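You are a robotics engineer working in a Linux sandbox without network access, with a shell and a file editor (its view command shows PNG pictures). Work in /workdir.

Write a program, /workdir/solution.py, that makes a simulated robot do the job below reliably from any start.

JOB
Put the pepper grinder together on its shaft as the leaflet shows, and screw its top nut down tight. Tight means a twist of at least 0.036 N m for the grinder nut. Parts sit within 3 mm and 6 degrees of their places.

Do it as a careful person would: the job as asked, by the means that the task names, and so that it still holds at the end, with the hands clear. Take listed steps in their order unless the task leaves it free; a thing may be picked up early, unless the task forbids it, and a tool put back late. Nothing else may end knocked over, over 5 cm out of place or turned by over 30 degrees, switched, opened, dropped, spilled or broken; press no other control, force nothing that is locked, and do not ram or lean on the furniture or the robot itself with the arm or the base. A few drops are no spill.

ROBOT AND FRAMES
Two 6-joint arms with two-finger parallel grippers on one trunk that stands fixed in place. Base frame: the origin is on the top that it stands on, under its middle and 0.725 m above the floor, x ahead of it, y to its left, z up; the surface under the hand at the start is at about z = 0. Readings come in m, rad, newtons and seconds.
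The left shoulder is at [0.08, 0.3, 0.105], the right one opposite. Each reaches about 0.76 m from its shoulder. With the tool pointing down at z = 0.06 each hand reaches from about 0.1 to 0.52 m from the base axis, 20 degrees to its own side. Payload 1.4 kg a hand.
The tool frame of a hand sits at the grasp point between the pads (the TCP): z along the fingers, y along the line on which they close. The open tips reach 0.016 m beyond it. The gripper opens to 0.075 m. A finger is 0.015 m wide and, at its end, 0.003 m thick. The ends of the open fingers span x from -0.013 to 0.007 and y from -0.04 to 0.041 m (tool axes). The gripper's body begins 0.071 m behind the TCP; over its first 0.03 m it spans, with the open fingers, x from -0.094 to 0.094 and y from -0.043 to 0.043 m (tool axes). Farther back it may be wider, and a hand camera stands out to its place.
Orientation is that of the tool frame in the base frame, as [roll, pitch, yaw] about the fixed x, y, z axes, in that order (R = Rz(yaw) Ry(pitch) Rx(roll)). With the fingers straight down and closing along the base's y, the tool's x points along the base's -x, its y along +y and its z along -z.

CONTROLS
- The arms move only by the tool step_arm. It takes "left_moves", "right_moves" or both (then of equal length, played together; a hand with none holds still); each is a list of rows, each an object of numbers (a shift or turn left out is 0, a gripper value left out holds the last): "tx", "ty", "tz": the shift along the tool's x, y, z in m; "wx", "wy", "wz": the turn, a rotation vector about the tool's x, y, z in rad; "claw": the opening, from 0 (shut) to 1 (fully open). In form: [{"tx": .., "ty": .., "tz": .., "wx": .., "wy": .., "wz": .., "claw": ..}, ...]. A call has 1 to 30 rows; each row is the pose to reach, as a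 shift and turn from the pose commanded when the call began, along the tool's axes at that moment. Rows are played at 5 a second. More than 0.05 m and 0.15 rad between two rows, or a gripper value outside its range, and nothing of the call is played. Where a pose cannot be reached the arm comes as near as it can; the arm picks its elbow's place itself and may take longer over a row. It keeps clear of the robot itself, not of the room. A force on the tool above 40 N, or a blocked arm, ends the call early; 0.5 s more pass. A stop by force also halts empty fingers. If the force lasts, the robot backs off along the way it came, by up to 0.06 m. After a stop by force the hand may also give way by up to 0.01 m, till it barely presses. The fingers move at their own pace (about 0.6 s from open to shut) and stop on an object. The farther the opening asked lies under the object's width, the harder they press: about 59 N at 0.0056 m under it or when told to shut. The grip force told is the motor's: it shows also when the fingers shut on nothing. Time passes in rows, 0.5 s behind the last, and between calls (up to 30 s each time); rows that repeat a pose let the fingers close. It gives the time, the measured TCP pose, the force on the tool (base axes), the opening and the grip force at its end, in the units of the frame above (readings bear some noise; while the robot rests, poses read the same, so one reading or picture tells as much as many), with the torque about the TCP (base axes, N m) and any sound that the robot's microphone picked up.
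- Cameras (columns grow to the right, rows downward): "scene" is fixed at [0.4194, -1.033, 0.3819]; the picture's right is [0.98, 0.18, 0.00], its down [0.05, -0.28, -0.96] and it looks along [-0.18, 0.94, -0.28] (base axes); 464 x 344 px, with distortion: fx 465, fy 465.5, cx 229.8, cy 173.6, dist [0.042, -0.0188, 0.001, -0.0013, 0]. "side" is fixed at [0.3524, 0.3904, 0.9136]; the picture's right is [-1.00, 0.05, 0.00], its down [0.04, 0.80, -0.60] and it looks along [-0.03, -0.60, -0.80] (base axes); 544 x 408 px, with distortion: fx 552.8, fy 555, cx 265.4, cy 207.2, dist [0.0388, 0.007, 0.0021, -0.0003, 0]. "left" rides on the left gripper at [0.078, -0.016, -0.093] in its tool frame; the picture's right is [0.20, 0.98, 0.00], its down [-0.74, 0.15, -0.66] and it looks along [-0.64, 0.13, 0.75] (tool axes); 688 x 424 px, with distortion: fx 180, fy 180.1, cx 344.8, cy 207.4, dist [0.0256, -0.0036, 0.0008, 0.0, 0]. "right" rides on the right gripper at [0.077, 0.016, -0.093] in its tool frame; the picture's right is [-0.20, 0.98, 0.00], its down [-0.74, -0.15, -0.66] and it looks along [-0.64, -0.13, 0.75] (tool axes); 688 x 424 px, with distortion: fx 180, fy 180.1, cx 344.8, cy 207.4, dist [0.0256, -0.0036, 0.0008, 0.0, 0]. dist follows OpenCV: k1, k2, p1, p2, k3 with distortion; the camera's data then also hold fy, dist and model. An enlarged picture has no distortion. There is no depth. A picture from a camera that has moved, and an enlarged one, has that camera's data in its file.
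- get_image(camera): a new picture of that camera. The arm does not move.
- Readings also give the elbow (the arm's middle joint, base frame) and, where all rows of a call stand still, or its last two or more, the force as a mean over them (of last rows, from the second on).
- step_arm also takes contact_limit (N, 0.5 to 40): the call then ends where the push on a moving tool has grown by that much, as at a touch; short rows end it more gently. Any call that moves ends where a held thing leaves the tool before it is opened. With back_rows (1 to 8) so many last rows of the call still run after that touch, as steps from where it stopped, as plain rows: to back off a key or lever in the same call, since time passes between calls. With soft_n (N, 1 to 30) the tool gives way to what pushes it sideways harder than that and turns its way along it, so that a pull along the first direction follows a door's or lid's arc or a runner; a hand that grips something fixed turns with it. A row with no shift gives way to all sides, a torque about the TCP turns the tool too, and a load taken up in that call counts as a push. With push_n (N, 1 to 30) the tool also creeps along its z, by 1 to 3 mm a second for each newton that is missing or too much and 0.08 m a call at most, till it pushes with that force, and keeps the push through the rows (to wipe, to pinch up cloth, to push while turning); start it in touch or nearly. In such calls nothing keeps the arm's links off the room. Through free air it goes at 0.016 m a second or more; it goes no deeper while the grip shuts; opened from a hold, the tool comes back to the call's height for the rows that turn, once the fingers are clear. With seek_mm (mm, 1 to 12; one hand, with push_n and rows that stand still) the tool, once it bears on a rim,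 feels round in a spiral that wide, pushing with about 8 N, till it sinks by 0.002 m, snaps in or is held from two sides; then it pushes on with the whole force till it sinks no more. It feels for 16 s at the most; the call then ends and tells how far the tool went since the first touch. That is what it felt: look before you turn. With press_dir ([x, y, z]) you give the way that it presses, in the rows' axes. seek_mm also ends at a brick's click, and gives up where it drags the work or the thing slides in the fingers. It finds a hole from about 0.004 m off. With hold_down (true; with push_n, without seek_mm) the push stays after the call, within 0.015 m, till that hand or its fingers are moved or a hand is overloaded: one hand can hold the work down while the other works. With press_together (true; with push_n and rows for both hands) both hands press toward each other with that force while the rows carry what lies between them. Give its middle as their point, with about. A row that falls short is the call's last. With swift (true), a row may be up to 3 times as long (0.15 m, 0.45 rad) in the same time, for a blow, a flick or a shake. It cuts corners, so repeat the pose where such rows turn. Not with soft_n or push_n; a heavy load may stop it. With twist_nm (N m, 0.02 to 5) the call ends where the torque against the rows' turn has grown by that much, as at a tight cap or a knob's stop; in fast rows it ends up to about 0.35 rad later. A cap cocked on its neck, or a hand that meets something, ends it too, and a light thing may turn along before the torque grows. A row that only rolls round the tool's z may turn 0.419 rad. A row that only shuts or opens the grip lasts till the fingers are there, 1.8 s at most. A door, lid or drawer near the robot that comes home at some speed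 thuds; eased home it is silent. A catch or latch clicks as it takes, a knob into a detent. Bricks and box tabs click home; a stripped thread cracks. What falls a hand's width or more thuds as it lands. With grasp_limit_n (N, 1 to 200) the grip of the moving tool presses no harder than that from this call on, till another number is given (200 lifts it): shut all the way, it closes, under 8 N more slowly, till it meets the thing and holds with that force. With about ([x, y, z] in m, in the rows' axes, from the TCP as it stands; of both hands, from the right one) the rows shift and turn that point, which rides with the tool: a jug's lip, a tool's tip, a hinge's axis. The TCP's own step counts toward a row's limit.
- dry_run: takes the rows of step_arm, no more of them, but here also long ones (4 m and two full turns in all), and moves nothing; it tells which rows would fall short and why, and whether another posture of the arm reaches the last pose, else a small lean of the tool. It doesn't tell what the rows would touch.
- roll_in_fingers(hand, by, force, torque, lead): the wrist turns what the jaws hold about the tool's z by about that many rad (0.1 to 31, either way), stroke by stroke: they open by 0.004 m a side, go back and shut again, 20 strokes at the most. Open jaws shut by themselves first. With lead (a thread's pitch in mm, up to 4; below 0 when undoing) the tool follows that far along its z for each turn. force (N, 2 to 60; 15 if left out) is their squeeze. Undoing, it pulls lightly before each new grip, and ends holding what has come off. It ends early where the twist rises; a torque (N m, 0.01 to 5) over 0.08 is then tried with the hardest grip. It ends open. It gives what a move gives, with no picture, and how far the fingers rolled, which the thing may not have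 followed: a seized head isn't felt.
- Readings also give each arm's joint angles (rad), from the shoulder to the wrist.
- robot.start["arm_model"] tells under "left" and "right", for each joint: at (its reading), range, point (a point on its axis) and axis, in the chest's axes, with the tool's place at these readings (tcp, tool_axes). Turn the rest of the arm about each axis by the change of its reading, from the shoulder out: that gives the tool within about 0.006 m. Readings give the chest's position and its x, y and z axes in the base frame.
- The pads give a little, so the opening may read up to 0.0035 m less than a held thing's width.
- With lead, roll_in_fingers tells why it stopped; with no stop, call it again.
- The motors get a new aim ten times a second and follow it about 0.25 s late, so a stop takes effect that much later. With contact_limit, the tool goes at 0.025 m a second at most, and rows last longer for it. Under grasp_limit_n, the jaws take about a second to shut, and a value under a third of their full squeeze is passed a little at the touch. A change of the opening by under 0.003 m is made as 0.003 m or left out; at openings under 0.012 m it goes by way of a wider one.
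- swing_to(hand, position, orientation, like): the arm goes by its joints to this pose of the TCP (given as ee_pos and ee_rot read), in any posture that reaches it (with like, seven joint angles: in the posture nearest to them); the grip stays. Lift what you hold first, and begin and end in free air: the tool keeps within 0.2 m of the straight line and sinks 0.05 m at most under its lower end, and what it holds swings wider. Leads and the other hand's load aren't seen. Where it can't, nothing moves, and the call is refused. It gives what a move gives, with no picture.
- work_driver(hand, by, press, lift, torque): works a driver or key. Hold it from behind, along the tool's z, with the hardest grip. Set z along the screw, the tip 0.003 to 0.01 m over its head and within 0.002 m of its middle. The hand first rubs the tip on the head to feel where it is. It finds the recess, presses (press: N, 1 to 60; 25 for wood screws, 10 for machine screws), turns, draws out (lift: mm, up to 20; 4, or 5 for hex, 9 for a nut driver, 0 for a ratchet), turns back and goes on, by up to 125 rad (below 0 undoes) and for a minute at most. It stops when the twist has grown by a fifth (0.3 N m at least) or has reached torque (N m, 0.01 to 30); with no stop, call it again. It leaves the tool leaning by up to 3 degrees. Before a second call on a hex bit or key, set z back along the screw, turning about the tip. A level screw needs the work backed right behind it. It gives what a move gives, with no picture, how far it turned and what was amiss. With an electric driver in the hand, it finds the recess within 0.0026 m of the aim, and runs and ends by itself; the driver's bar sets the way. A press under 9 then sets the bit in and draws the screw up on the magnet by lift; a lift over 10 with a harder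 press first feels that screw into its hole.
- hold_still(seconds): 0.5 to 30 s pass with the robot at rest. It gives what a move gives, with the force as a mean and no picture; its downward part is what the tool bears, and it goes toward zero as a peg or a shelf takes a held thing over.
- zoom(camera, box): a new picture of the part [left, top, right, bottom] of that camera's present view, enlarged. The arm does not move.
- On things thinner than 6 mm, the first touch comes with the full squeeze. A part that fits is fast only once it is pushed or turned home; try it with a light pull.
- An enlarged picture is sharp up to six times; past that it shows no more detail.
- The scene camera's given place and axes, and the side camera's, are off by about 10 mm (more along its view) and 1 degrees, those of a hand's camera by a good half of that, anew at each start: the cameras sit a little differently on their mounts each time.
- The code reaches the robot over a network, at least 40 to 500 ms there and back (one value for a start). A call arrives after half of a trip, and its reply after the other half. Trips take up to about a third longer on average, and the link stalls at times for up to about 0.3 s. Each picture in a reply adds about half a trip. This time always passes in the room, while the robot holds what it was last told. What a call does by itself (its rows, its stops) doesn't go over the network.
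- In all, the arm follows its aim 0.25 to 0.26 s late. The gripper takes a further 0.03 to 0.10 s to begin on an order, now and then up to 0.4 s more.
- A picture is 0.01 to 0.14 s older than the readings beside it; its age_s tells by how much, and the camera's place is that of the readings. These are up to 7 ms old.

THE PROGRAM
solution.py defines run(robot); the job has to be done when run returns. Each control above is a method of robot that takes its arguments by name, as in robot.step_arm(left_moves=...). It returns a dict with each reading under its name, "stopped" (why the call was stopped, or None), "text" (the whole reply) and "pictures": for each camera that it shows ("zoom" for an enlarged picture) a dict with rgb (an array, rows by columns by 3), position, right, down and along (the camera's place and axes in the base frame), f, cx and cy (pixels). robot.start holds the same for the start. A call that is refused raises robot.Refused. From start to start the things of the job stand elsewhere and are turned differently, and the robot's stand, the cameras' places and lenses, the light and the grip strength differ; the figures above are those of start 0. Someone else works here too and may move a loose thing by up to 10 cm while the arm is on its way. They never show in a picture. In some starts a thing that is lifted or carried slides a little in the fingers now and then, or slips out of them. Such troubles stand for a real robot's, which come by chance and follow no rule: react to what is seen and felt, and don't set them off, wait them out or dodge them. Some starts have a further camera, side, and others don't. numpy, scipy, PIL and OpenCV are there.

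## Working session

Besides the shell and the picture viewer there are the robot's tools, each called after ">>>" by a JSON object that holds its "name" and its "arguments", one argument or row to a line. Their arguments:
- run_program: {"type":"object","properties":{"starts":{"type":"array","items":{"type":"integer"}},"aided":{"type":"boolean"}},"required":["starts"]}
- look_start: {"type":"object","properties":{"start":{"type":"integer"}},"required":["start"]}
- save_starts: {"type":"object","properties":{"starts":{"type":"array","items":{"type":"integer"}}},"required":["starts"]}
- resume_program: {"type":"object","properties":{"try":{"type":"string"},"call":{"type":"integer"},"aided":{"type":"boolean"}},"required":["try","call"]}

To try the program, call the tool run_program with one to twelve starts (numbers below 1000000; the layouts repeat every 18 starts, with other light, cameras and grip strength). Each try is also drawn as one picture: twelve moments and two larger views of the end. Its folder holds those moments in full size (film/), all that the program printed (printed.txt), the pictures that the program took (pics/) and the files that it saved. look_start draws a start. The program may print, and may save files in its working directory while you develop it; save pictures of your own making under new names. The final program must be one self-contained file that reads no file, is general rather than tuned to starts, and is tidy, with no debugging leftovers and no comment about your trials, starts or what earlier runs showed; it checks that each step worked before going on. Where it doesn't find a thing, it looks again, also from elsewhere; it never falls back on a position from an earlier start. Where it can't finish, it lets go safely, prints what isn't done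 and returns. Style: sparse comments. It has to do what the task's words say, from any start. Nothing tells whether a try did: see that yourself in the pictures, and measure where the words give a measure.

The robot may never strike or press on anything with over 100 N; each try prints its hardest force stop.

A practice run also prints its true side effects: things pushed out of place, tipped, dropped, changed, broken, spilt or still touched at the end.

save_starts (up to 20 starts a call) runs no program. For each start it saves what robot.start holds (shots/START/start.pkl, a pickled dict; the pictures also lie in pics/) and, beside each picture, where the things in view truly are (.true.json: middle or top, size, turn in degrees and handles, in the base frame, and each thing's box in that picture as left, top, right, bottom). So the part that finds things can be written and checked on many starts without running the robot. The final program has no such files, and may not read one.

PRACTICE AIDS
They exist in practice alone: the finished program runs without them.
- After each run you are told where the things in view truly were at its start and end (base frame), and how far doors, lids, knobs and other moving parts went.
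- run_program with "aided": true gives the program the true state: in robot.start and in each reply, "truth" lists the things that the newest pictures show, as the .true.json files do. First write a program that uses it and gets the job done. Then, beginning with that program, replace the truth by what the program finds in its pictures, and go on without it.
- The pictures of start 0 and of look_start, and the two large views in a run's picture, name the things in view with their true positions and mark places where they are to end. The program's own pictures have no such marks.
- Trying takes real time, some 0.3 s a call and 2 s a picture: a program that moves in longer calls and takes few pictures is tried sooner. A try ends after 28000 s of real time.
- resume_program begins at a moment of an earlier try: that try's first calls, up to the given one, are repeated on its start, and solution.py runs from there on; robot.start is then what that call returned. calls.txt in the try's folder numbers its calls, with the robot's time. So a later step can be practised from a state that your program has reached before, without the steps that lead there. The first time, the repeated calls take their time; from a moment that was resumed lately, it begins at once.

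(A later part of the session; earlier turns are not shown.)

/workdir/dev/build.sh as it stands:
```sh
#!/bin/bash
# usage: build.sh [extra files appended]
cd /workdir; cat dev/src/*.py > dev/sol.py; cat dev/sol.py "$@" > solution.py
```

>>> {"name": "run_program", "arguments": {
  "starts": [1017,1018,1019,1020,1021,1022,1023,1024,1025]
}}

```text
start 1017: the program ran to its end; ended at 1169 s after 639 calls; force stops 0; side effects: none; picture: runs/035_start1017/film.png
truly, at the start (base frame, m): grinding cone middle [0.359, -0.432, 0.01], turned -29.0 degrees; grinding ring middle [0.506, -0.304, 0.021], turned 121.0 degrees; grinder barrel middle [0.314, -0.107, 0.05], turned 83.0 degrees; shaft guide middle [0.508, -0.42, 0.02], turned 13.0 degrees; drive collar middle [0.405, -0.008, 0.008], turned 136.0 degrees; grinder head middle [0.477, -0.19, 0.028], turned -57.0 degrees; grinder nut middle [0.385, -0.51, 0.009], turned 133.0 degrees; utility room door lever middle [0.487, 0.479, 0.296], turned to -0.0 degrees (shut 0.0, open 40.0); grinder leaflet middle [0.597, -0.039, 0.133], turned -45.0 degrees; grinder board middle [0.396, -0.24, 0.006], turned -45.0 degrees; grinder foot middle [0.403, -0.233, 0.08], turned -45.0 degrees
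truly, at the end (base frame, m): grinding cone middle [0.408, -0.229, 0.036], turned -77.0 degrees; grinding ring middle [0.409, -0.23, 0.035], turned 123.0 degrees; grinder barrel middle [0.409, -0.229, 0.063], turned 91.0 degrees; shaft guide middle [0.408, -0.229, 0.1], turned 44.0 degrees; drive collar middle [0.408, -0.228, 0.116], turned -146.0 degrees; grinder head middle [0.408, -0.229, 0.123], turned -75.0 degrees; grinder nut middle [0.408, -0.229, 0.147], turned 58.0 degrees; utility room door lever middle [0.487, 0.479, 0.296], turned to -0.0 degrees (shut 0.0, open 40.0); grinder leaflet middle [0.597, -0.039, 0.133], turned -45.0 degrees
truly, parts that move: utility room door lever turns from 0 (shut) to 40 (open) degrees: -0 at the start, -0 to -0 on the way, -0 at the end
The grinder is put together and its nut is tight.

start 1018: the program ran to its end; ended at 1172 s after 722 calls; force stops 0; side effects: none; picture: runs/035_start1018/film.png
truly, at the start (base frame, m): grinding cone middle [0.336, -0.298, 0.022], turned 163.0 degrees; grinding ring middle [0.473, -0.2, 0.021], turned -115.0 degrees; grinder barrel middle [0.332, -0.182, 0.05], turned -10.0 degrees; shaft guide middle [0.429, -0.374, 0.02], turned 138.0 degrees; drive collar middle [0.349, -0.017, 0.02], turned 139.0 degrees; grinder head middle [0.585, -0.228, 0.028], turned 150.0 degrees; grinder nut middle [0.165, -0.175, 0.021], turned 65.0 degrees; grinder foot middle [0.403, -0.233, 0.08], turned -45.0 degrees; grinder board middle [0.396, -0.24, 0.006], turned -45.0 degrees; utility room door lever middle [0.487, 0.479, 0.296], turned to -0.0 degrees (shut 0.0, open 40.0); grinder leaflet middle [0.589, -0.029, 0.133], turned -45.0 degrees
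truly, at the end (base frame, m): grinding cone middle [0.41, -0.228, 0.036], turned -119.0 degrees; grinding ring middle [0.41, -0.228, 0.035], turned -16.0 degrees; grinder barrel middle [0.41, -0.227, 0.063], turned 31.0 degrees; shaft guide middle [0.41, -0.228, 0.1], turned 179.0 degrees; drive collar middle [0.41, -0.228, 0.116], turned -177.0 degrees; grinder head middle [0.41, -0.227, 0.123], turned -169.0 degrees; grinder nut middle [0.41, -0.228, 0.147], turned 108.0 degrees; utility room door lever middle [0.487, 0.479, 0.296], turned to -0.0 degrees (shut 0.0, open 40.0); grinder leaflet middle [0.589, -0.029, 0.133], turned -45.0 degrees; grinder board middle [0.396, -0.24, 0.006], turned -45.0 degrees; grinder foot middle [0.41, -0.228, 0.08], turned -51.0 degrees
truly, parts that move: utility room door lever turns from 0 (shut) to 40 (open) degrees: -0 at the start, -0 to -0 on the way, -0 at the end
The grinder is put together and its nut is tight.

start 1019: the program ran to its end; ended at 1065 s after 589 calls; force stops 0; side effects: none; picture: runs/035_start1019/film.png
truly, at the start (base frame, m): grinding cone middle [0.229, -0.028, 0.022], turned 169.0 degrees; grinding ring middle [0.393, -0.249, 0.021], turned 42.0 degrees; grinder barrel middle [0.431, 0.088, 0.05], turned 115.0 degrees; shaft guide middle [0.263, -0.319, 0.008], turned 142.0 degrees; drive collar middle [0.431, -0.061, 0.02], turned -97.0 degrees; grinder head middle [0.296, 0.026, 0.028], turned -14.0 degrees; grinder nut middle [0.24, 0.031, 0.021], turned -51.0 degrees; grinder foot middle [0.32, -0.05, 0.08], turned -90.0 degrees; grinder board middle [0.31, -0.05, 0.006], turned -90.0 degrees; grinder leaflet middle [0.591, -0.012, 0.133], turned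 -93.0 degrees
truly, at the end (base frame, m): grinding cone middle [0.321, -0.045, 0.036], turned 81.0 degrees; grinding ring middle [0.322, -0.045, 0.035], turned 22.0 degrees; grinder barrel middle [0.322, -0.046, 0.063], turned 69.0 degrees; shaft guide middle [0.322, -0.045, 0.1], turned -134.0 degrees; drive collar middle [0.322, -0.045, 0.116], turned 179.0 degrees; grinder head middle [0.322, -0.045, 0.123], turned -120.0 degrees; grinder nut middle [0.322, -0.046, 0.147], turned -81.0 degrees; grinder leaflet middle [0.591, -0.012, 0.133], turned -93.0 degrees; grinder foot middle [0.322, -0.046, 0.08], turned -106.0 degrees; grinder board middle [0.31, -0.05, 0.006], turned -90.0 degrees
The grinder is put together and its nut is tight.

start 1020: the program ran to its end; ended at 811 s after 587 calls; force stops 0; side effects: none; picture: runs/035_start1020/film.png
truly, at the start (base frame, m): grinding cone middle [0.472, -0.352, 0.015], turned -46.0 degrees; grinding ring middle [0.509, -0.249, 0.021], turned -157.0 degrees; grinder barrel middle [0.306, 0.076, 0.05], turned -116.0 degrees; shaft guide middle [0.298, -0.221, 0.02], turned -68.0 degrees; drive collar middle [0.406, -0.204, 0.02], turned -85.0 degrees; grinder head middle [0.437, -0.081, 0.028], turned -168.0 degrees; grinder nut middle [0.232, -0.198, 0.021], turned -46.0 degrees; grinder foot middle [0.368, -0.127, 0.08], turned -45.0 degrees; grinder board middle [0.361, -0.134, 0.006], turned -45.0 degrees; grinder leaflet middle [0.587, 0.033, 0.133], turned -42.0 degrees; box leaflet middle [0.232, 0.381, -0.212], turned -45.0 degrees
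truly, at the end (base frame, m): grinding cone middle [0.367, -0.128, 0.036], turned 5.0 degrees; grinding ring middle [0.367, -0.128, 0.035], turned -173.0 degrees; grinder barrel middle [0.368, -0.128, 0.063], turned 136.0 degrees; shaft guide middle [0.368, -0.127, 0.1], turned -13.0 degrees; drive collar middle [0.368, -0.127, 0.116], turned -164.0 degrees; grinder head middle [0.368, -0.128, 0.123], turned -142.0 degrees; grinder nut middle [0.368, -0.127, 0.147], turned 38.0 degrees; grinder leaflet middle [0.587, 0.033, 0.133], turned -42.0 degrees; box leaflet middle [0.232, 0.381, -0.212], turned -45.0 degrees; grinder foot middle [0.368, -0.127, 0.08], turned -47.0 degrees; grinder board middle [0.361, -0.134, 0.006], turned -45.0 degrees
truly, parts that move: utility room door lever turns from 0 (shut) to 40 (open) degrees: -0 at the start, -0 to -0 on the way, -0 at the end
The grinder is put together and its nut is tight.

start 1021: the program ran to its end; ended at 1147 s after 741 calls; force stops 0; side effects: none; picture: runs/035_start1021/film.png
truly, at the start (base frame, m): grinding cone middle [0.278, -0.021, 0.022], turned 29.0 degrees; grinding ring middle [0.551, 0.035, 0.021], turned -104.0 degrees; grinder barrel middle [0.407, 0.148, 0.05], turned -142.0 degrees; shaft guide middle [0.537, -0.102, 0.015], turned -146.0 degrees; drive collar middle [0.338, 0.07, 0.02], turned 36.0 degrees; grinder head middle [0.633, 0.189, 0.028], turned -112.0 degrees; grinder nut middle [0.411, -0.118, 0.009], turned -132.0 degrees; grinder leaflet middle [0.486, 0.346, 0.133], turned 0.0 degrees; grinder foot middle [0.45, 0.07, 0.08], turned 0.0 degrees; grinder board middle [0.45, 0.06, 0.006], turned 0.0 degrees
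truly, at the end (base frame, m): grinding cone middle [0.459, 0.068, 0.036], turned 92.0 degrees; grinding ring middle [0.459, 0.067, 0.035], turned -57.0 degrees; grinder barrel middle [0.459, 0.067, 0.063], turned 165.0 degrees; shaft guide middle [0.459, 0.068, 0.1], turned -135.0 degrees; drive collar middle [0.459, 0.069, 0.116], turned 39.0 degrees; grinder head middle [0.459, 0.068, 0.123], turned 175.0 degrees; grinder nut middle [0.459, 0.068, 0.147], turned -163.0 degrees; grinder leaflet middle [0.486, 0.346, 0.133], turned 0.0 degrees; grinder foot middle [0.459, 0.068, 0.08], turned -12.0 degrees; grinder board middle [0.45, 0.06, 0.006], turned 0.0 degrees
Setback: the nut is not where it was
The grinder is put together and its nut is tight.

start 1022: the program ran to its end; ended at 1269 s after 807 calls; force stops 0; side effects: none; picture: runs/035_start1022/film.png
truly, at the start (base frame, m): grinding cone middle [0.219, -0.019, 0.022], turned 98.0 degrees; grinding ring middle [0.425, 0.183, 0.021], turned -5.0 degrees; grinder barrel middle [0.177, 0.155, 0.05], turned -76.0 degrees; shaft guide middle [0.363, -0.031, 0.02], turned 50.0 degrees; drive collar middle [0.244, 0.226, 0.008], turned 0.0 degrees; grinder head middle [0.268, 0.059, 0.028], turned -17.0 degrees; grinder nut middle [0.598, -0.056, 0.009], turned -101.0 degrees; grinder leaflet middle [0.354, 0.343, 0.133], turned -2.0 degrees; grinder foot middle [0.35, 0.07, 0.08], turned 0.0 degrees; grinder board middle [0.35, 0.06, 0.006], turned 0.0 degrees
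truly, at the end (base frame, m): grinding cone middle [0.352, 0.077, 0.036], turned 124.0 degrees; grinding ring middle [0.352, 0.077, 0.035], turned 18.0 degrees; grinder barrel middle [0.351, 0.077, 0.063], turned -62.0 degrees; shaft guide middle [0.351, 0.077, 0.1], turned 84.0 degrees; drive collar middle [0.351, 0.077, 0.116], turned 52.0 degrees; grinder head middle [0.351, 0.077, 0.123], turned 23.0 degrees; grinder nut middle [0.351, 0.077, 0.147], turned -101.0 degrees; grinder leaflet middle [0.354, 0.343, 0.133], turned -2.0 degrees; grinder foot middle [0.351, 0.077, 0.08], turned -5.0 degrees; grinder board middle [0.35, 0.06, 0.006], turned 0.0 degrees
The grinder is put together and its nut is tight.

start 1023: the program ran to its end; ended at 1089 s after 577 calls; force stops 0; side effects: none; picture: runs/035_start1023/film.png
truly, at the start (base frame, m): grinding cone middle [0.324, -0.344, 0.022], turned -151.0 degrees; grinding ring middle [0.59, -0.21, 0.017], turned -44.0 degrees; grinder barrel middle [0.309, -0.111, 0.05], turned 174.0 degrees; shaft guide middle [0.349, -0.401, 0.02], turned -45.0 degrees; drive collar middle [0.351, 0.01, 0.02], turned -93.0 degrees; grinder head middle [0.527, -0.243, 0.028], turned 133.0 degrees; grinder nut middle [0.215, -0.126, 0.021], turned -175.0 degrees; grinder foot middle [0.368, -0.198, 0.08], turned -45.0 degrees; grinder board middle [0.361, -0.205, 0.006], turned -45.0 degrees; grinder leaflet middle [0.562, -0.004, 0.133], turned -45.0 degrees
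truly, at the end (base frame, m): grinding cone middle [0.369, -0.196, 0.036], turned -79.0 degrees; grinding ring middle [0.369, -0.197, 0.035], turned -39.0 degrees; grinder barrel middle [0.369, -0.196, 0.063], turned -163.0 degrees; shaft guide middle [0.368, -0.197, 0.1], turned -2.0 degrees; drive collar middle [0.368, -0.196, 0.116], turned -59.0 degrees; grinder head middle [0.369, -0.197, 0.123], turned 176.0 degrees; grinder nut middle [0.369, -0.197, 0.147], turned 100.0 degrees; grinder leaflet middle [0.562, -0.004, 0.133], turned -45.0 degrees
truly, parts that move: utility room door lever turns from 0 (shut) to 40 (open) degrees: -0 at the start, -0 to -0 on the way, -0 at the end
The grinder is put together and its nut is tight.

start 1024: the program ran to its end; ended at 839 s after 605 calls; force stops 0; side effects: none; picture: runs/035_start1024/film.png
truly, at the start (base frame, m): grinding cone middle [0.466, -0.366, 0.022], turned -105.0 degrees; grinding ring middle [0.518, -0.33, 0.021], turned 57.0 degrees; grinder barrel middle [0.263, 0.01, 0.026], turned -140.0 degrees; shaft guide middle [0.332, -0.272, 0.02], turned 99.0 degrees; drive collar middle [0.515, -0.26, 0.02], turned 87.0 degrees; grinder head middle [0.59, -0.224, 0.028], turned 59.0 degrees; grinder nut middle [0.276, -0.181, 0.021], turned 5.0 degrees; grinder foot middle [0.438, -0.198, 0.08], turned -45.0 degrees; grinder board middle [0.431, -0.205, 0.006], turned -45.0 degrees; utility room door lever middle [0.522, 0.514, 0.296], turned to -0.0 degrees (shut 0.0, open 40.0); grinder leaflet middle [0.669, -0.058, 0.133], turned -45.0 degrees
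truly, at the end (base frame, m): grinding cone middle [0.443, -0.194, 0.036], turned -129.0 degrees; grinding ring middle [0.442, -0.194, 0.035], turned 19.0 degrees; grinder barrel middle [0.443, -0.194, 0.063], turned 29.0 degrees; shaft guide middle [0.442, -0.193, 0.1], turned 133.0 degrees; drive collar middle [0.442, -0.193, 0.116], turned 61.0 degrees; grinder head middle [0.442, -0.193, 0.123], turned 93.0 degrees; grinder nut middle [0.443, -0.194, 0.147], turned 72.0 degrees; utility room door lever middle [0.522, 0.514, 0.296], turned to -0.0 degrees (shut 0.0, open 40.0); grinder leaflet middle [0.669, -0.058, 0.133], turned -45.0 degrees
truly, parts that move: utility room door lever turns from 0 (shut) to 40 (open) degrees: -0 at the start, -0 to -0 on the way, -0 at the end
The grinder is put together and its nut is tight.

start 1025: the program ran to its end; ended at 927 s after 641 calls; force stops 0; side effects: none; picture: runs/035_start1025/film.png
truly, at the start (base frame, m): grinding cone middle [0.3, -0.106, 0.01], turned 139.0 degrees; grinding ring middle [0.27, 0.157, 0.021], turned 17.0 degrees; grinder barrel middle [0.246, 0.051, 0.05], turned 75.0 degrees; shaft guide middle [0.48, -0.08, 0.02], turned -140.0 degrees; drive collar middle [0.292, 0.107, 0.02], turned 18.0 degrees; grinder head middle [0.521, 0.183, 0.028], turned -28.0 degrees; grinder nut middle [0.375, -0.023, 0.021], turned -126.0 degrees; grinder leaflet middle [0.415, 0.353, 0.133], turned -1.0 degrees; grinder foot middle [0.35, 0.07, 0.08], turned 0.0 degrees; grinder board middle [0.35, 0.06, 0.006], turned 0.0 degrees
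truly, at the end (base frame, m): grinding cone middle [0.356, 0.072, 0.036], turned 126.0 degrees; grinding ring middle [0.355, 0.071, 0.035], turned 61.0 degrees; grinder barrel middle [0.355, 0.072, 0.063], turned 121.0 degrees; shaft guide middle [0.355, 0.073, 0.1], turned -87.0 degrees; grinder head middle [0.355, 0.073, 0.123], turned -96.0 degrees; grinder nut middle [0.356, 0.073, 0.147], turned -148.0 degrees; grinder leaflet middle [0.415, 0.353, 0.133], turned -1.0 degrees; grinder foot middle [0.356, 0.073, 0.08], turned -3.0 degrees; grinder board middle [0.35, 0.06, 0.006], turned 0.0 degrees
The grinder is put together and its nut is tight.
```

```bash
cd /workdir; ls runs/035_start1025/pics | wc -l; ls runs/035_start1025/pics | grep -v json | tail -110 | tr '\n' ' '; echo; cat dev/mont.py
```

```text
412
285_zoom.png 290_zoom.png 291_zoom.png 297_right.png 298_zoom.png 299_zoom.png 305_right.png 306_zoom.png 308_zoom.png 315_zoom.png 320_right.png 321_zoom.png 322_zoom.png 325_zoom.png 326_zoom.png 333_zoom.png 334_zoom.png 338_zoom.png 339_zoom.png 358_right.png 359_zoom.png 360_zoom.png 365_right.png 366_zoom.png 368_zoom.png 376_zoom.png 380_right.png 381_zoom.png 382_zoom.png 389_zoom.png 390_zoom.png 406_right.png 407_zoom.png 408_zoom.png 415_left.png 419_left.png 421_left.png 423_left.png 426_left.png 431_left.png 432_zoom.png 434_zoom.png 442_zoom.png 446_left.png 447_zoom.png 448_zoom.png 455_zoom.png 456_zoom.png 471_zoom.png 472_zoom.png 478_zoom.png 479_zoom.png 487_left.png 488_zoom.png 489_zoom.png 495_left.png 496_zoom.png 498_zoom.png 505_zoom.png 509_left.png 510_zoom.png 511_zoom.png 518_zoom.png 519_zoom.png 524_zoom.png 525_zoom.png 531_left.png 532_zoom.png 533_zoom.png 537_left.png 538_zoom.png 540_zoom.png 545_zoom.png 547_zoom.png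 552_zoom.png 555_zoom.png 561_zoom.png 563_zoom.png 569_zoom.png 571_zoom.png 578_zoom.png 580_zoom.png 584_zoom.png 586_zoom.png 592_zoom.png 594_zoom.png 600_zoom.png 602_zoom.png 608_zoom.png 611_zoom.png 617_zoom.png 619_zoom.png 625_zoom.png 627_zoom.png 633_zoom.png 635_zoom.png 641_zoom.png 643_zoom.png 650_zoom.png 652_zoom.png 657_zoom.png 659_zoom.png 664_zoom.png 667_zoom.png 673_zoom.png 675_zoom.png 685_zoom.png 690_left.png 691_zoom.png 692_zoom.png 
import sys, numpy as np
from PIL import Image, ImageDraw
def mont(files,out,cols=2,w=None,label=True):
    ims=[Image.open(f).convert('RGB') for f in files]
    if w: ims=[i.resize((w,int(i.height*w/i.width)),Image.LANCZOS) for i in ims]
    W=max(i.width for i in ims);H=max(i.height for i in ims)
    rows=(len(ims)+cols-1)//cols
    M=Image.new('RGB',(W*cols,H*rows))
    for k,i in enumerate(ims):
        if label: ImageDraw.Draw(i).text((3,3),files[k].split('/')[-1],fill=(255,0,255))
        M.paste(i,((k%cols)*W,(k//cols)*H))
    M.save(out)
if __name__=='__main__':
    out,cols,w=sys.argv[1],int(sys.argv[2]),int(sys.argv[3])
    mont(sys.argv[4:],out,cols,w or None)
```

View /workdir/runs/035_start1025/film.png

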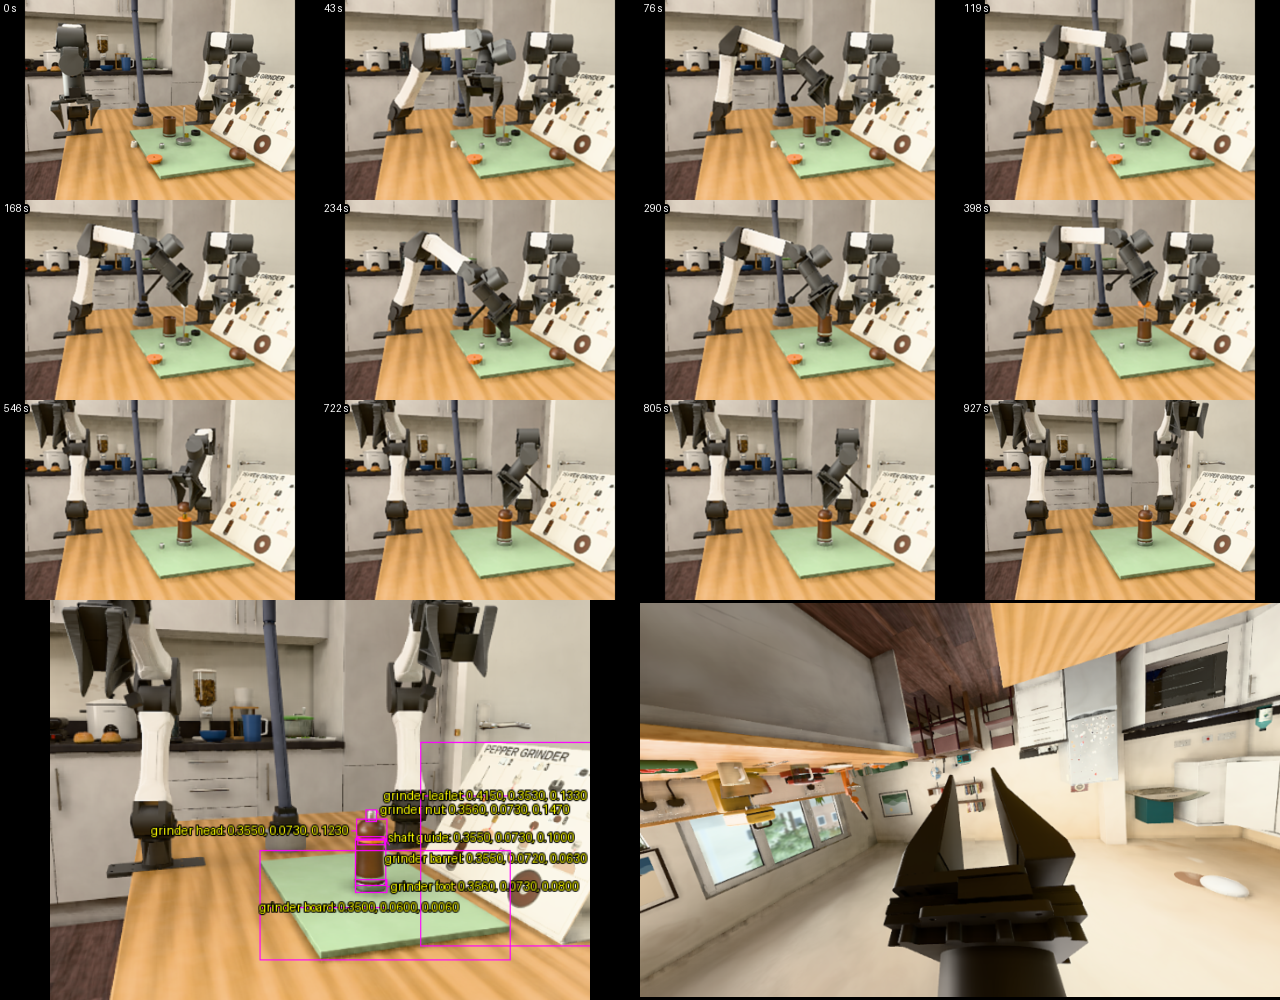

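```bash
cd /workdir && p=runs/035_start1025/pics; python dev/mont.py /tmp/c1025.png 3 420 $p/382_zoom.png $p/407_zoom.png $p/408_zoom.png $p/447_zoom.png $p/471_zoom.png $p/691_zoom.png
```

```text
(no output)
```

View /tmp/c1025.png

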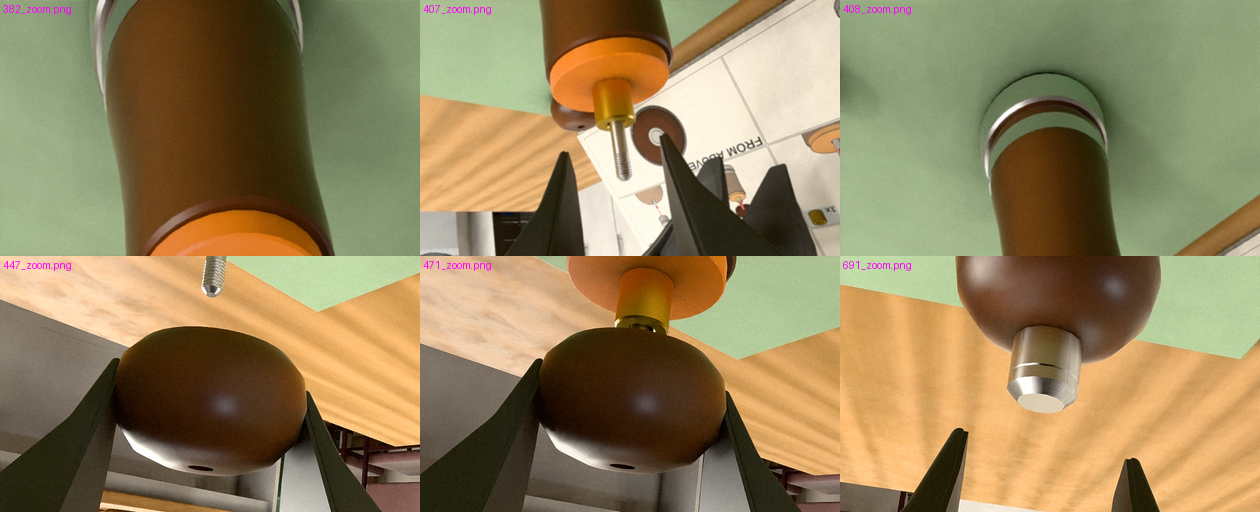

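```bash
cd /workdir; grep -n "was stopped" solution.py; sed -n '/^class Arm/,/^def /p' dev/src/e_arm.py | head -260
```

```text
1244:                raise Trouble("the arm was stopped on its way")
1782:            raise Trouble("the arm was stopped")
2024:            raise Trouble("the arm was stopped at the nut")
class Arm:
    """One arm: its kinematics, what is known of its errors, and its motions."""

    def __init__(self, robot, side):
        self.robot, self.side = robot, side
        start = robot.start
        model = start["arm_model"][side]
        self.foot = (np.array(model["point"][0]) + start["chest position"]) * [1, 1, 0]
        limits = np.array(model["range"])[[0, 1, 3, 4, 5, 6]]
        limits[0], limits[4] = np.abs(limits[0]).min() * np.array([-1, 1]), limits[4] - np.pi / 2
        self.low, self.high = limits.T
        self.errors = np.zeros(30)
        self.cov = spread([0.018, 0.018, 0.004], [DEG, DEG, 2 * DEG], [1.5 * DEG] * 6,
                          np.array([1e-3, 0.1, 0.2, 0.6, 0.6, 1e-3]) * DEG, DRIFT_SIGMA,
                          [0.005] * 3, [0.5 * DEG] * 3)
        self.q = None
        self.take(start)
        self.lens = start["pictures"][side]
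        self.mount = inv(self.reading) @ camera_pose(self.lens)
        self.load = None
        self.calibrated = False
        self.wanted = 0.7
        self.find_fingers(self.lens)

    def links(self, q):
        """The places of shoulder, elbow and wrist pitch, the wrist's frame and the tool's pose."""
        yaw = about(2, q[..., 0])
        pitches = [yaw @ about(1, q[..., 1:k].sum(-1)) for k in (2, 3, 4)]
        shoulder = self.foot + yaw @ SHOULDER
        elbow = shoulder + pitches[0] @ UPPER_ARM
        pitch = elbow + pitches[1] @ FOREARM
        wrist = pose(pitches[2], pitch + pitches[2] @ WRIST)
        R = pitches[2] @ about(0, q[..., 4]) @ about(2, q[..., 5])
        return shoulder, elbow, pitch, wrist, pose(R, wrist[..., :3, 3] + R @ HAND)

    def solve(self, T):
        """The joint angles for tool poses; a pose beyond reach gets an elbow angle out of range."""
        R = T[..., :3, :3]
        wrist = T[..., :3, 3] - R @ HAND - self.foot
        yaw = np.arctan2(wrist[..., 1], wrist[..., 0])
        M = about(2, -yaw) @ R
        pitch = np.arctan2(M[..., 0, 2], M[..., 2, 2]) % (2 * np.pi)
        out = np.hypot(wrist[..., 0], wrist[..., 1]) - WRIST[2] * np.sin(pitch) - SHOULDER[0]
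        up = wrist[..., 2] - WRIST[2] * np.cos(pitch) - SHOULDER[2]
        a, b = UPPER_ARM[2], np.linalg.norm(FOREARM)
        bend = np.arccos(np.clip((out ** 2 + up ** 2 - a * a - b * b) / (2 * a * b), -1, 1))
        shoulder = np.arctan2(out, up) - np.arctan2(b * np.sin(bend), a + b * np.cos(bend))
        elbow = bend + np.arctan2(-FOREARM[0], FOREARM[2])
        return np.stack([yaw, shoulder, elbow, pitch - shoulder - elbow,
                         -np.arcsin(np.clip(M[..., 1, 2], -1, 1)), np.arctan2(M[..., 1, 0], M[..., 1, 1])], -1)

    def slack(self, q):
        """How far the joints are from their ends and the arm from being stretched out."""
        return np.minimum(np.minimum(q - self.low, self.high - q).min(-1), q[..., 2] - 0.42)

    def bent(self, q, errors):
        shoulder, elbow, pitch, wrist, tool = self.links(q)
        hand = apply(tool, [-HAND[0], 0, -0.085])
        out = about(2, q[..., 0])[..., :, 0]
        weights = ((elbow, 12.0), (pitch, 8.0), (wrist[..., :3, 3], 5.0), (hand, 7.0))
        torque = np.zeros_like(q)
        for k, joint in enumerate((shoulder, elbow, pitch)):
            torque[..., k + 1] = sum(w * ((p - joint) * out).sum(-1) for p, w in weights[k:])
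        torque[..., 4] = 7.0 * (np.cross(hand - wrist[..., :3, 3], -UP) * wrist[..., :3, 0]).sum(-1)
        return errors[ZERO] + errors[DRIFT] + errors[SAG] * (torque - [0, 6, 5, 0, 0, 0])

    def stand(self, errors):
        return nudged(pose(p=self.foot), errors[BASE]) @ pose(p=-self.foot)

    def tool_at(self, q, errors=None):
        """The true pose of the tool at these joint readings."""
        errors = self.errors if errors is None else errors
        return self.stand(errors) @ self.links(q + self.bent(q, errors))[-1]

    def joints_for(self, T):
        """The joint readings at which the tool truly has this pose."""
        q = self.solve(inv(self.stand(self.errors)) @ T)
        return q - self.bent(q - self.bent(q, self.errors), self.errors)

    def eye(self, errors=None):
        """The true pose of the camera in the tool's frame."""
        return nudged(np.eye(4), (self.errors if errors is None else errors)[MOUNT]) @ self.mount

    def camera_at(self, q, errors=None):
        return self.tool_at(q, errors) @ self.eye(errors)

    @property
    def tool(self):
        return self.tool_at(self.q)

    @property
    def held(self):
        return Estimate(self.tool @ self.load.T, None, self.load.shape)

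    def sensitivity(self):
        here = self.camera_at(self.q)
        return np.array([offset(self.camera_at(self.q, self.errors + 1e-5 * d), here) for d in np.eye(30)]).T / 1e-5

    def camera(self):
        H = self.sensitivity()
        return Estimate(self.camera_at(self.q), H @ self.cov @ H.T + spread([0.15 * MM] * 3, [0.04 * DEG] * 3))

    def learn(self, seen):
        """Corrects the errors by a camera pose that was fitted, starting from self.camera()."""
        H, expected, eye = self.sensitivity(), self.camera(), self.eye()
        gain = self.cov @ H.T @ np.linalg.inv(expected.cov)
        for _ in range(2):
            self.errors = self.errors + gain @ (offset(seen.T, self.camera_at(self.q)))
        self.cov = self.cov - gain @ (expected.cov - seen.cov) @ gain.T
        if self.load:
            self.load.T = self.eye() @ inv(eye) @ self.load.T

    def find_fingers(self, picture):
        """Corrects the camera's mount, once, by where a picture shows the open fingers clearly."""
        if self.wanted is None:
            return
        view, sight = View(picture, Estimate(self.eye())), unit(self.mount[:3, 3])
        tries = [Estimate(pose(p=depth * sight), None, gripper_shape(self.width)) for depth in np.arange(-3, 4) * 0.005]
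        shares = [follow(view, fingers, spread([0.005] * 3, [1e-4] * 3)) for fingers in tries]
        if max(shares) < self.wanted:
            self.wanted -= 0.05
            return
        fingers, self.wanted = tries[np.argmax(shares)], None
        self.correct(MOUNT.start, -fingers.at, 4 * fingers.cov[:3, :3] + spread([0.3 * MM] * 3))

    def correct(self, first, change, noise):
        """Takes in a measured change of some of the errors, from the first one on."""
        k = slice(first, first + len(change))
        gain = self.cov[:, k] @ np.linalg.inv(self.cov[k, k] + noise)
        self.errors = self.errors + gain @ change
        self.cov = self.cov - gain @ self.cov[k]

    def take(self, reply):
        """Takes over the readings of a reply."""
        turn = Rotation.from_euler("xyz", reply[self.side + "_ee_rot"]).as_matrix()
        self.reading = pose(turn, reply[self.side + "_ee_pos"])
        self.width = reply[self.side + "_width"]
        q = self.solve(self.reading)
        if self.q is not None:
            keep = np.ones(30)
            keep[DRIFT] = np.exp(-np.linalg.norm(q - self.q) / 1.5)
            self.errors = self.errors * keep
            self.cov = self.cov * np.outer(keep, keep)
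            self.cov[DRIFT, DRIFT] += np.diag((1 - keep[DRIFT] ** 2) * DRIFT_SIGMA ** 2)
        self.q = q

    def balls(self, q, width, coarse=False):
        """Centres and radii of balls that cover the arm, the hand and the fingers, in this order."""
        shoulder, elbow, pitch, wrist, tool = self.links(q + self.bent(q, self.errors))
        along = np.linspace(0, 1, 6)[:, None]
        centres = [self.foot + np.array([[0.35], [1]]) * (shoulder - self.foot)[..., None, :],
                   shoulder[..., None, :] + along[1:5] * (elbow - shoulder)[..., None, :],
                   elbow[..., None, :] + along * (pitch - elbow)[..., None, :] + 0.03 * np.sin(np.pi * along) * UP,
                   apply(wrist, [[-0.04, 0, 0], [-0.065, 0, 0]])]
        radii = [0.05, 0.05, 0.045, 0.045, 0.045, 0.055, 0.065, 0.06, 0.05, 0.045, 0.045, 0.045, 0.036, 0.036]
        eye = apply(self.mount, [0, 0, -0.014])
        stalk = np.c_[eye + np.linspace(0.2, 0.8, 6)[:, None] * ([-HAND[0], 0, -0.115] - eye), np.full(6, 0.008)]
        if coarse:
            hand = np.r_[[(*eye, 0.022), (-0.044, 0, -0.085, 0.07), (-0.044, 0, -0.15, 0.035)], stalk[::2],
                         [(x, side * (width / 2 + 0.004), z, r) for side in (-1, 1) for x, z, r in
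                          ((-0.002, 0.004, 0.015), (-0.016, -0.022, 0.026), (-0.06, -0.045, 0.035))]]
        else:
            fingers = [(FINGER_BALLS + [0, width / 2, 0, 0]) * [1, side, 1, 1] for side in (-1, 1)]
            hand = np.vstack([[(*eye, 0.022)], stalk, PALM_BALLS, *fingers])
        centres = np.concatenate(centres + [apply(tool, hand[:, :3])], -2)
        return apply(self.stand(self.errors), centres), np.r_[radii, hand[:, 3]]

    def command(self, rows, **options):
        reply = self.robot.step_arm(**{self.side + "_moves": rows}, **options)
        self.take(reply)
        return reply["stopped"]

    def play(self, path, rest=0, claw=None, **options):
        """Runs through these joint readings, one row each. Returns why it stopped early, if it did."""
        poses = self.links(np.asarray(path))[-1]
        origin = self.reading
        while len(poses):
            steps = inv(origin) @ poses[:30 - rest]
            values = np.c_[steps[:, :3, 3], rotvec(steps[:, :3, :3])]
            count = int(np.argmax(np.r_[np.linalg.norm(values[:, 3:], axis=1) > 2.5, True]))
            rows = [dict(zip(("tx", "ty", "tz", "wx", "wy", "wz"), map(float, v))) for v in values[:count]]
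            if claw is not None:
                rows[0]["claw"] = float(np.clip(claw / OPENING, 0, 1))
            origin, poses = poses[count - 1], poses[count:]
            stopped = self.command(rows + rows[-1:] * (0 if len(poses) else rest), **options)
            if stopped:
                return stopped
        return None

    def swing(self, q, speed=0.035, **options):
        """Goes straight in joint space."""
        path = np.linspace(self.q, q, 40)
        poses = self.links(path)[-1]
        steps = inv(poses[:-1]) @ poses[1:]
        pace = np.maximum(np.linalg.norm(steps[:, :3, 3], axis=1) / speed,
                          np.linalg.norm(rotvec(steps[:, :3, :3]), axis=1) / 0.13).max()
        return self.play(np.linspace(self.q, q, int(pace * 39) + 2)[1:], **options)

    def line(self, T, speed=0.02, start=None):
        """Joint readings along the straight line to a true tool pose."""
        start = self.tool if start is None else start
        d = offset(T, start)
        count = int(max(np.linalg.norm(d[:3]) / speed, np.linalg.norm(d[3:]) / 0.1)) + 1
        return self.joints_for(np.array([nudged(start, d * (k + 1) / count) for k in range(count)]))

    def move(self, T, speed=0.02, **options):
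        return self.play(self.line(T, speed), **options)

    def settle(self, T, within=0.5 * MM, tries=4):
        """Corrects the pose till the readings agree with it."""
        for _ in range(tries):
            d = offset(T, self.tool)
            if np.linalg.norm(d[:3]) < within and np.linalg.norm(d[3:]) < 0.7 * DEG:
                break
            if self.move(T, rest=1):
                raise Trouble("the hand has met something")

    def bear(self, force):
        """Aims the soft joints beyond where they stand, so that the fingers press straight down by so many N more."""
        pinches = apply(self.links(self.q + 1e-4 * np.eye(7, 6))[-1], PINCH)
        levers = (pinches[:6, 2] - pinches[6, 2]) / 1e-4
        return self.play(np.linspace(self.q, self.q - force * levers / STIFFNESS, 5)[1:], rest=2)

    def set_claw(self, width, **options):
        return self.command([{"claw": float(np.clip(width / OPENING, 0, 1))}], **options)
```

```bash
cd /workdir && cat dev/xrun.py | head -150; wc -l dev/xjob.py dev/xrun.py
```

```text
# ---- dev only: logging, state pickles, resume
import io, os
_SH={id(v):('S',k) for k,v in SHAPES.items()}; _SH.update({id(globals()[k]):('G',k) for k in ('BOARD','SHEET','LEAFLET','DISC','SHAFT','POST','PALM')})
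class _P(pickle.Pickler):
    def persistent_id(s,o):
        if isinstance(o,Spy): return ('R','')
        if isinstance(o,View): return ('V','')
        if isinstance(o,type) and o.__name__ in ('Job','Scene','Planner','Arm','Estimate','Balls'): return ('G',o.__name__)
        return _SH.get(id(o))
def load_job(f,robot):
    class U(pickle.Unpickler):
        def persistent_load(s,p): return {'R':lambda:robot,'V':lambda:None,'S':lambda:SHAPES[p[1]],'G':lambda:globals()[p[1]]}[p[0]]()
    job=U(open(f,'rb')).load(); job.scene.views=[]; job.scene.__dict__.setdefault('tried',{}); return job
def dump_job(job,f):
    lens=[a.lens for a in job.scene.arms]
    for a in job.scene.arms: a.lens=dict(a.lens,rgb=np.zeros(a.lens['rgb'].shape[:2]+(0,),np.uint8))
    try: _P(open(f,'wb')).dump(job)
    finally:
        for a,l in zip(job.scene.arms,lens): a.lens=l
CTX=dict(job=None,robot=None,t0=time.time(),depth=0)
def tr(name):
    t=CTX['robot'].truth.get(NAMES[name])
    return '%s y%s t%s'%(t['centre'],t.get('yaw'),t.get('tilt')) if t else '-'
def mine(name):
    r=CTX['robot']
    if 'grinder board' not in r.truth or NAMES[name] not in r.truth: return np.full(3,np.nan)
    return apply(to_mine(r.truth,CTX['job'].scene.board),r.truth[NAMES[name]]['centre'])
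def wrap(cls,fn,after=None,before=None):
    f=getattr(cls,fn)
    def g(s,*a,**k):
        ctx=before(s,*a,**k) if before else None
        r=f(s,*a,**k)
        if after: after(s,r,ctx,*a,**k)
        return r
    setattr(cls,fn,g)
def L(*a): log('%4d'%CTX['robot'].n,*a)
_follow=follow; _support=support; LAST={}
def follow(view,body,cov,others=()):
    s=_follow(view,body,cov,others); LAST['share']=s; LAST.setdefault('shares',[]).append(round(s,2))
    if OVERLAYS or .25<s<.45: overlay(view,[body],'o_%04d_%s_%02d'%(CTX['robot'].n,([k for k,v in SHAPES.items() if v is body.shape]+['stack'])[0],s*100),others)
    return s
def support(view,body,others=()):
    r=_support(view,body,others)
    if isinstance(body.shape,Union) and body.shape.pieces[0] is SHAPES['foot']: LAST.setdefault('foot',[]).append('%.2f/%d'%r); LAST['fv']=(view,body,others)
    if body.shape is BOARD: LAST['board']='%.2f/%d'%r
    return r
_recognise=recognise
def recognise(v,b,n,*a):
    r=_recognise(v,b,n,*a); LAST.setdefault('rec',{})[n]=r[1]; return r
def event(kind,**k):
    r=CTX['robot']; dump_job(CTX['job'],'ev_%04d.pkl'%r.n); r.keep.setdefault('events',[]).append(dict(kind=kind,call=r.n,**k))
def close_event():
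    r=CTX['robot']; r.keep['events'][-1]['truth']=dict(r.truth)
OVERLAYS=False; RESUME=None
def _step(s):
    r=CTX['robot']; CTX['job']=s; dump_job(s,'state_%04d.pkl'%r.n); LAST.clear(); r.tag=NAMES[s.todo[0]] if s.arm.load or s.todo[0] in s.scene.loose and not s.scene.missing() else ''
    L('== step',s.todo[0],s.arm.side,'load' if s.arm.load else '','missing',s.scene.missing(),'clock %.0f real %.0f cpu %.0f'%(r.last['clock'],time.time()-CTX['t0'],time.process_time()))
wrap(Job,'step',before=_step)
def _insp(s,r,c,name,point):
    new=[n for n in c if n not in s.missing()]
    for n in new:
        e=s.foot if n=='foot' else s.loose[n]; L('  found',n,e.at*1e3,'tilt %.0f'%(angle(e.axis,UP)/DEG),'err',(e.at-mine(n))*1e3,'| truth',tr(n),'share %.2f'%(LAST['rec'][n] if n!='foot' else LAST['share']))
    if not new: L('  nothing for',name,point*1e3,'truth at',mine(name)*1e3)
wrap(Scene,'inspect',_insp,lambda s,*a:s.missing())
def _look(s,r,c):
    d=offset(s.arm.camera_at(s.arm.q),c)
    if np.linalg.norm(d[:3])>.003 or np.linalg.norm(d[3:])>.6*DEG or float(LAST['board'][:4])<.5: L('  look',LAST['board'],d*[1e3,1e3,1e3,57,57,57])
wrap(Scene,'look',_look,lambda s:s.arm.camera_at(s.arm.q))
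wrap(Job,'choose',lambda s,g,c,*a:L('  grip',s.arm.side,'lean %.0f'%((np.arctan2(g[2,0],g[2,2])%(2*np.pi)-np.pi)/DEG)))
wrap(Planner,'choose_mount',lambda s,r,c,arm:L('  mount score %.2f lean %.0f slide %.0f'%(r[0],(np.arctan2(r[1][2,0],r[1][2,2])%(2*np.pi)-np.pi)/DEG,r[2]*1e3)))
wrap(Planner,'choose_rest',lambda s,r,c,arm:L('  rest',None if r is None else (r[:3,3]*1e3,r[:3,2])))
wrap(Job,'track',lambda s,r,c,n,p,d:(close_event(),L('  track',n,'%.2f'%LAST['share'],'moved',np.round((p.at-c)*1e3,1),'err',np.round((p.at-mine(n))*1e3,1))),lambda s,n,p,d:(event('track',name=n,T=p.T,doubt=d),p.at.copy())[1])
wrap(Job,'close_on',lambda s,r,c,n,f:L('  closed %.1f'%(s.arm.width*1e3),'%.0f N'%CTX['robot'].last[s.arm.side+'_finger_force'],rel() if f>36 else '') if f>25 else 0)
def _sl(s,r,c):
    LAST['load']='load %.2f/%d d%s %.1fdeg'%(max(LAST['shares']),len(LAST['shares']),np.round((s.arm.load.at-c[:3,3])*1e3,1),angle(s.arm.load.axis,c[:3,2])/DEG)
    if not LAST.get('watching'): L('  ',LAST['load'])
wrap(Scene,'see_load',_sl,lambda s:(LAST.update(shares=[]),s.arm.load.T.copy())[1])
def _sf(s,r,c,*a,**k):
    LAST['seen']='foot %s d%s cam%s'%(' '.join(LAST['foot']),np.round((s.foot.at-c[0])[:2]*1e3,1),np.round((s.arm.camera_at(s.arm.q)-c[1])[:3,3]*1e3,1))
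    if not LAST.get('watching'): L('  ',LAST['seen'])
    if OVERLAYS: overlay(LAST['fv'][0],[LAST['fv'][1]],'o_%04d_foot'%CTX['robot'].n,LAST['fv'][2])
wrap(Scene,'see_foot',_sf,lambda s,*a,**k:(LAST.update(foot=[]),(s.foot.at.copy(),s.arm.camera_at(s.arm.q)))[1])
def _w(s,r,c):
    close_event(); LAST['watching']=0; n=s.todo[0]; off=(s.arm.held.at-s.scene.seat(n)[:3,3])*1e3; a,b=(CTX['robot'].truth.get(NAMES[k],{}).get('centre',[np.nan]*3) for k in (n,'foot'))
    L('  watch',np.round(off,1),'true',np.round((np.array(a)-b)*1e3-[0,0,(s.scene.seat(n)[2,3]-s.scene.foot.at[2])*1e3],0),'tilt',np.round(s.arm.held.axis[:2]/DEG,1),CTX['robot'].truth.get(NAMES[n],{}).get('tilt'),LAST['load'],LAST['seen'])
wrap(Job,'watch',_w,lambda s:(event('watch'),LAST.update(watching=1)))
def _mv(s,r,c,T,speed=.015,exact=False):
    if speed<=.002 or (exact and s.arm.load and np.linalg.norm(offset(s.arm.tool,T)[:3])>.001): L('  probe' if speed<=.002 else '  exact','off',np.round(offset(s.arm.tool,T)[:3]*1e3,1),np.round(offset(s.arm.tool,T)[3:]/DEG,1),'lift %.1f'%(s.lift(s.todo[0])*1e3),'F',CTX['robot'].last[s.arm.side+'_force'])
wrap(Job,'move',_mv)
wrap(Job,'measure',lambda s,r,c,n:close_event() or L('  measure',n,'above %.1f beside %.1f aslant %.1f'%(r[0]*1e3,r[1]*1e3,r[2]/DEG),LAST['shares'],'| truth',tr(n),'foot',tr('foot')),lambda s,n:(event('measure',name=n),LAST.update(shares=[])))
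def rel():
    t=CTX['robot'].truth
    if 'grinder nut' not in t or 'grinder foot' not in t: return ''
    n,f=t['grinder nut'],t['grinder foot']; return 'nut z%s rel %.0f foot %s y%s t%s'%(n['centre'][2],(n['yaw']-f['yaw']+180)%360-180,f['centre'][:2],f['yaw'],f['tilt'])
wrap(Job,'see_nut',lambda s,r,c,n:L('  nut gap %.2f'%(r*1e3),LAST['shares'],'|',rel()),lambda s,n:LAST.update(shares=[]))
def _hd(s): c=s.arm.tool[:3,1]; return np.arctan2(-c[0],c[1])/DEG
def _tn(s,r,c,path,**k):
    if k: L('  turn',k,'rows',len(path),'hand %.0f'%((c[0]-_hd(s)+180)%360-180),'FELT' if r else '','pinch moved',np.round((apply(s.arm.tool,PINCH)-c[1])*1e3,1),'|',rel())
wrap(Job,'turn',_tn,lambda s,*a,**k:(_hd(s),apply(s.arm.tool,PINCH)))
wrap(Arm,'bear',lambda s,r,c,f:L('  bear %.1f'%f,r,'pinch moved',np.round((apply(s.tool,PINCH)-c[0])*1e3,1),'F',c[1],CTX['robot'].last[s.side+'_force'],'|',rel()),lambda s,f:(apply(s.tool,PINCH),CTX['robot'].last[s.side+'_force']))
_st=Job.step
def _guarded(s):
    try: _st(s)
    except Exception:
        L('!! trouble',traceback.format_exc().strip().split('\n')[-1],'width %.1f'%(s.arm.width*1e3),'shares',LAST.get('shares',[])[-8:],LAST.get('foot'),'| truth',tr(s.todo[0]))
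        log('      ',' | '.join(l for l in CTX['robot'].lastmove.split('\n') if not l.startswith(s.scene.other(s.arm).side) and not l.startswith('chest'))[:400]); LAST.update(watching=0); raise
Job.step=_guarded
def _allows(s,r,c,path):
    if not r:
        p=np.r_[[s.arm.q],path]; g=s.gaps(p); L('  not allowed: gaps',np.round(g[0]*1e3),np.round(g.min(0)*1e3),'slack %.2f'%s.arm.slack(p).min())
wrap(Space,'allows',_allows)
_run=run; _Job=Job
def run(robot):
    robot=Spy(robot); CTX['robot']=robot
    if RESUME:
        job=load_job(RESUME,robot); robot.n=int(RESUME[-8:-4]); job.scene.begin=lambda:None
        def begin_once(): del job.scene.begin
        job.scene.begin=begin_once
        Job.__new__=lambda c,*a:job; Job.__init__=lambda s,r:None
    try: _run(robot)
    finally: L('end real %.0f cpu %.0f'%(time.time()-CTX['t0'],time.process_time())); robot.save()
   50 dev/xjob.py
  123 dev/xrun.py
  173 total
```

```bash
cd /workdir && bash dev/build.sh dev/xjob.py dev/xrun.py; sed -n 1225,1250p dev/sol.py; sed -n 1765,1790p dev/sol.py
```

```text
        doubt = (0,) if self.arms[0].calibrated else (-0.06, 0.06)
        bodies = [(Estimate(self.leaflet.T @ pose(p=[x, 0, 0]), None, shape), 0.004) for x in doubt for shape in (LEAFLET, SHEET)]
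        bodies += [(self.board, 0), (self.post(arm), 0.015), (self.body_of(self.other(arm)), 0.03),
                   (Estimate(np.eye(4), None, BESIDE_TABLE), 0.001)]
        bodies += [(part, 0.003) for name, part in self.loose.items() if name != without]
        bodies += [(part, 0) for name, part in self.mounted().items() if name != without]
        if self.foot is not None:
            bodies += [(self.disc(), 0), (Estimate(self.foot.T, None, SHAFT), 0)]
        sides = min(-0.46, apply(self.board.T, BOARD.corners)[:, 1].min() - 0.17), 0.46
        return Space(arm, bodies, floor, sides, arm.width if width is None else width, load)

    def way(self):
        """The space for free moves: above whatever may stand on the table unnoticed."""
        return self.space(self.arm, load=self.arm.load, floor=0.15 if self.foot is None else 0.09)

    def drive(self, corners):
        arm = self.arm
        for corner in corners:
            if arm.swing(corner, rest=int(corner is corners[-1])):
                raise Trouble("the arm was stopped on its way")
            if np.abs(offset(arm.tool, arm.tool_at(corner)) / ([0.02] * 3 + [0.12] * 3)).max() > 1:
                raise Trouble("the arm fell short on its way")

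    def go_to_any(self, postures, margin=0.025):
        """Takes the working arm to the first of these postures that there is a way to."""
        for room in (margin, margin / 2):
            self.check(name)

    def seek(self, name, due):
        """Looks for a part; one that is due and nowhere about is looked for on the shaft next."""
        self.overlooked.append(name)
        if not self.scene.find(name, thorough=due) and due:
            if name != "foot":
                self.scene.stack[name] = seated(name)
            raise Trouble(f"the {name} was not found")

    def may_move(self, T):
        return self.scene.space(self.arm, without=self.todo[0]).allows(self.arm.line(T, 0.005))

    def move(self, T, speed=0.015, exact=False):
        if not self.may_move(T):
            raise Trouble("the hand has no room to move")
        if self.arm.move(T, speed, rest=1):
            raise Trouble("the arm was stopped")
        if exact:
            self.arm.settle(T)
        self.feel_load()

    def feel_load(self):
        if self.arm.load and self.arm.width < self.gripped - 0.005:
            raise Trouble("the part has slipped out of the fingers")
```

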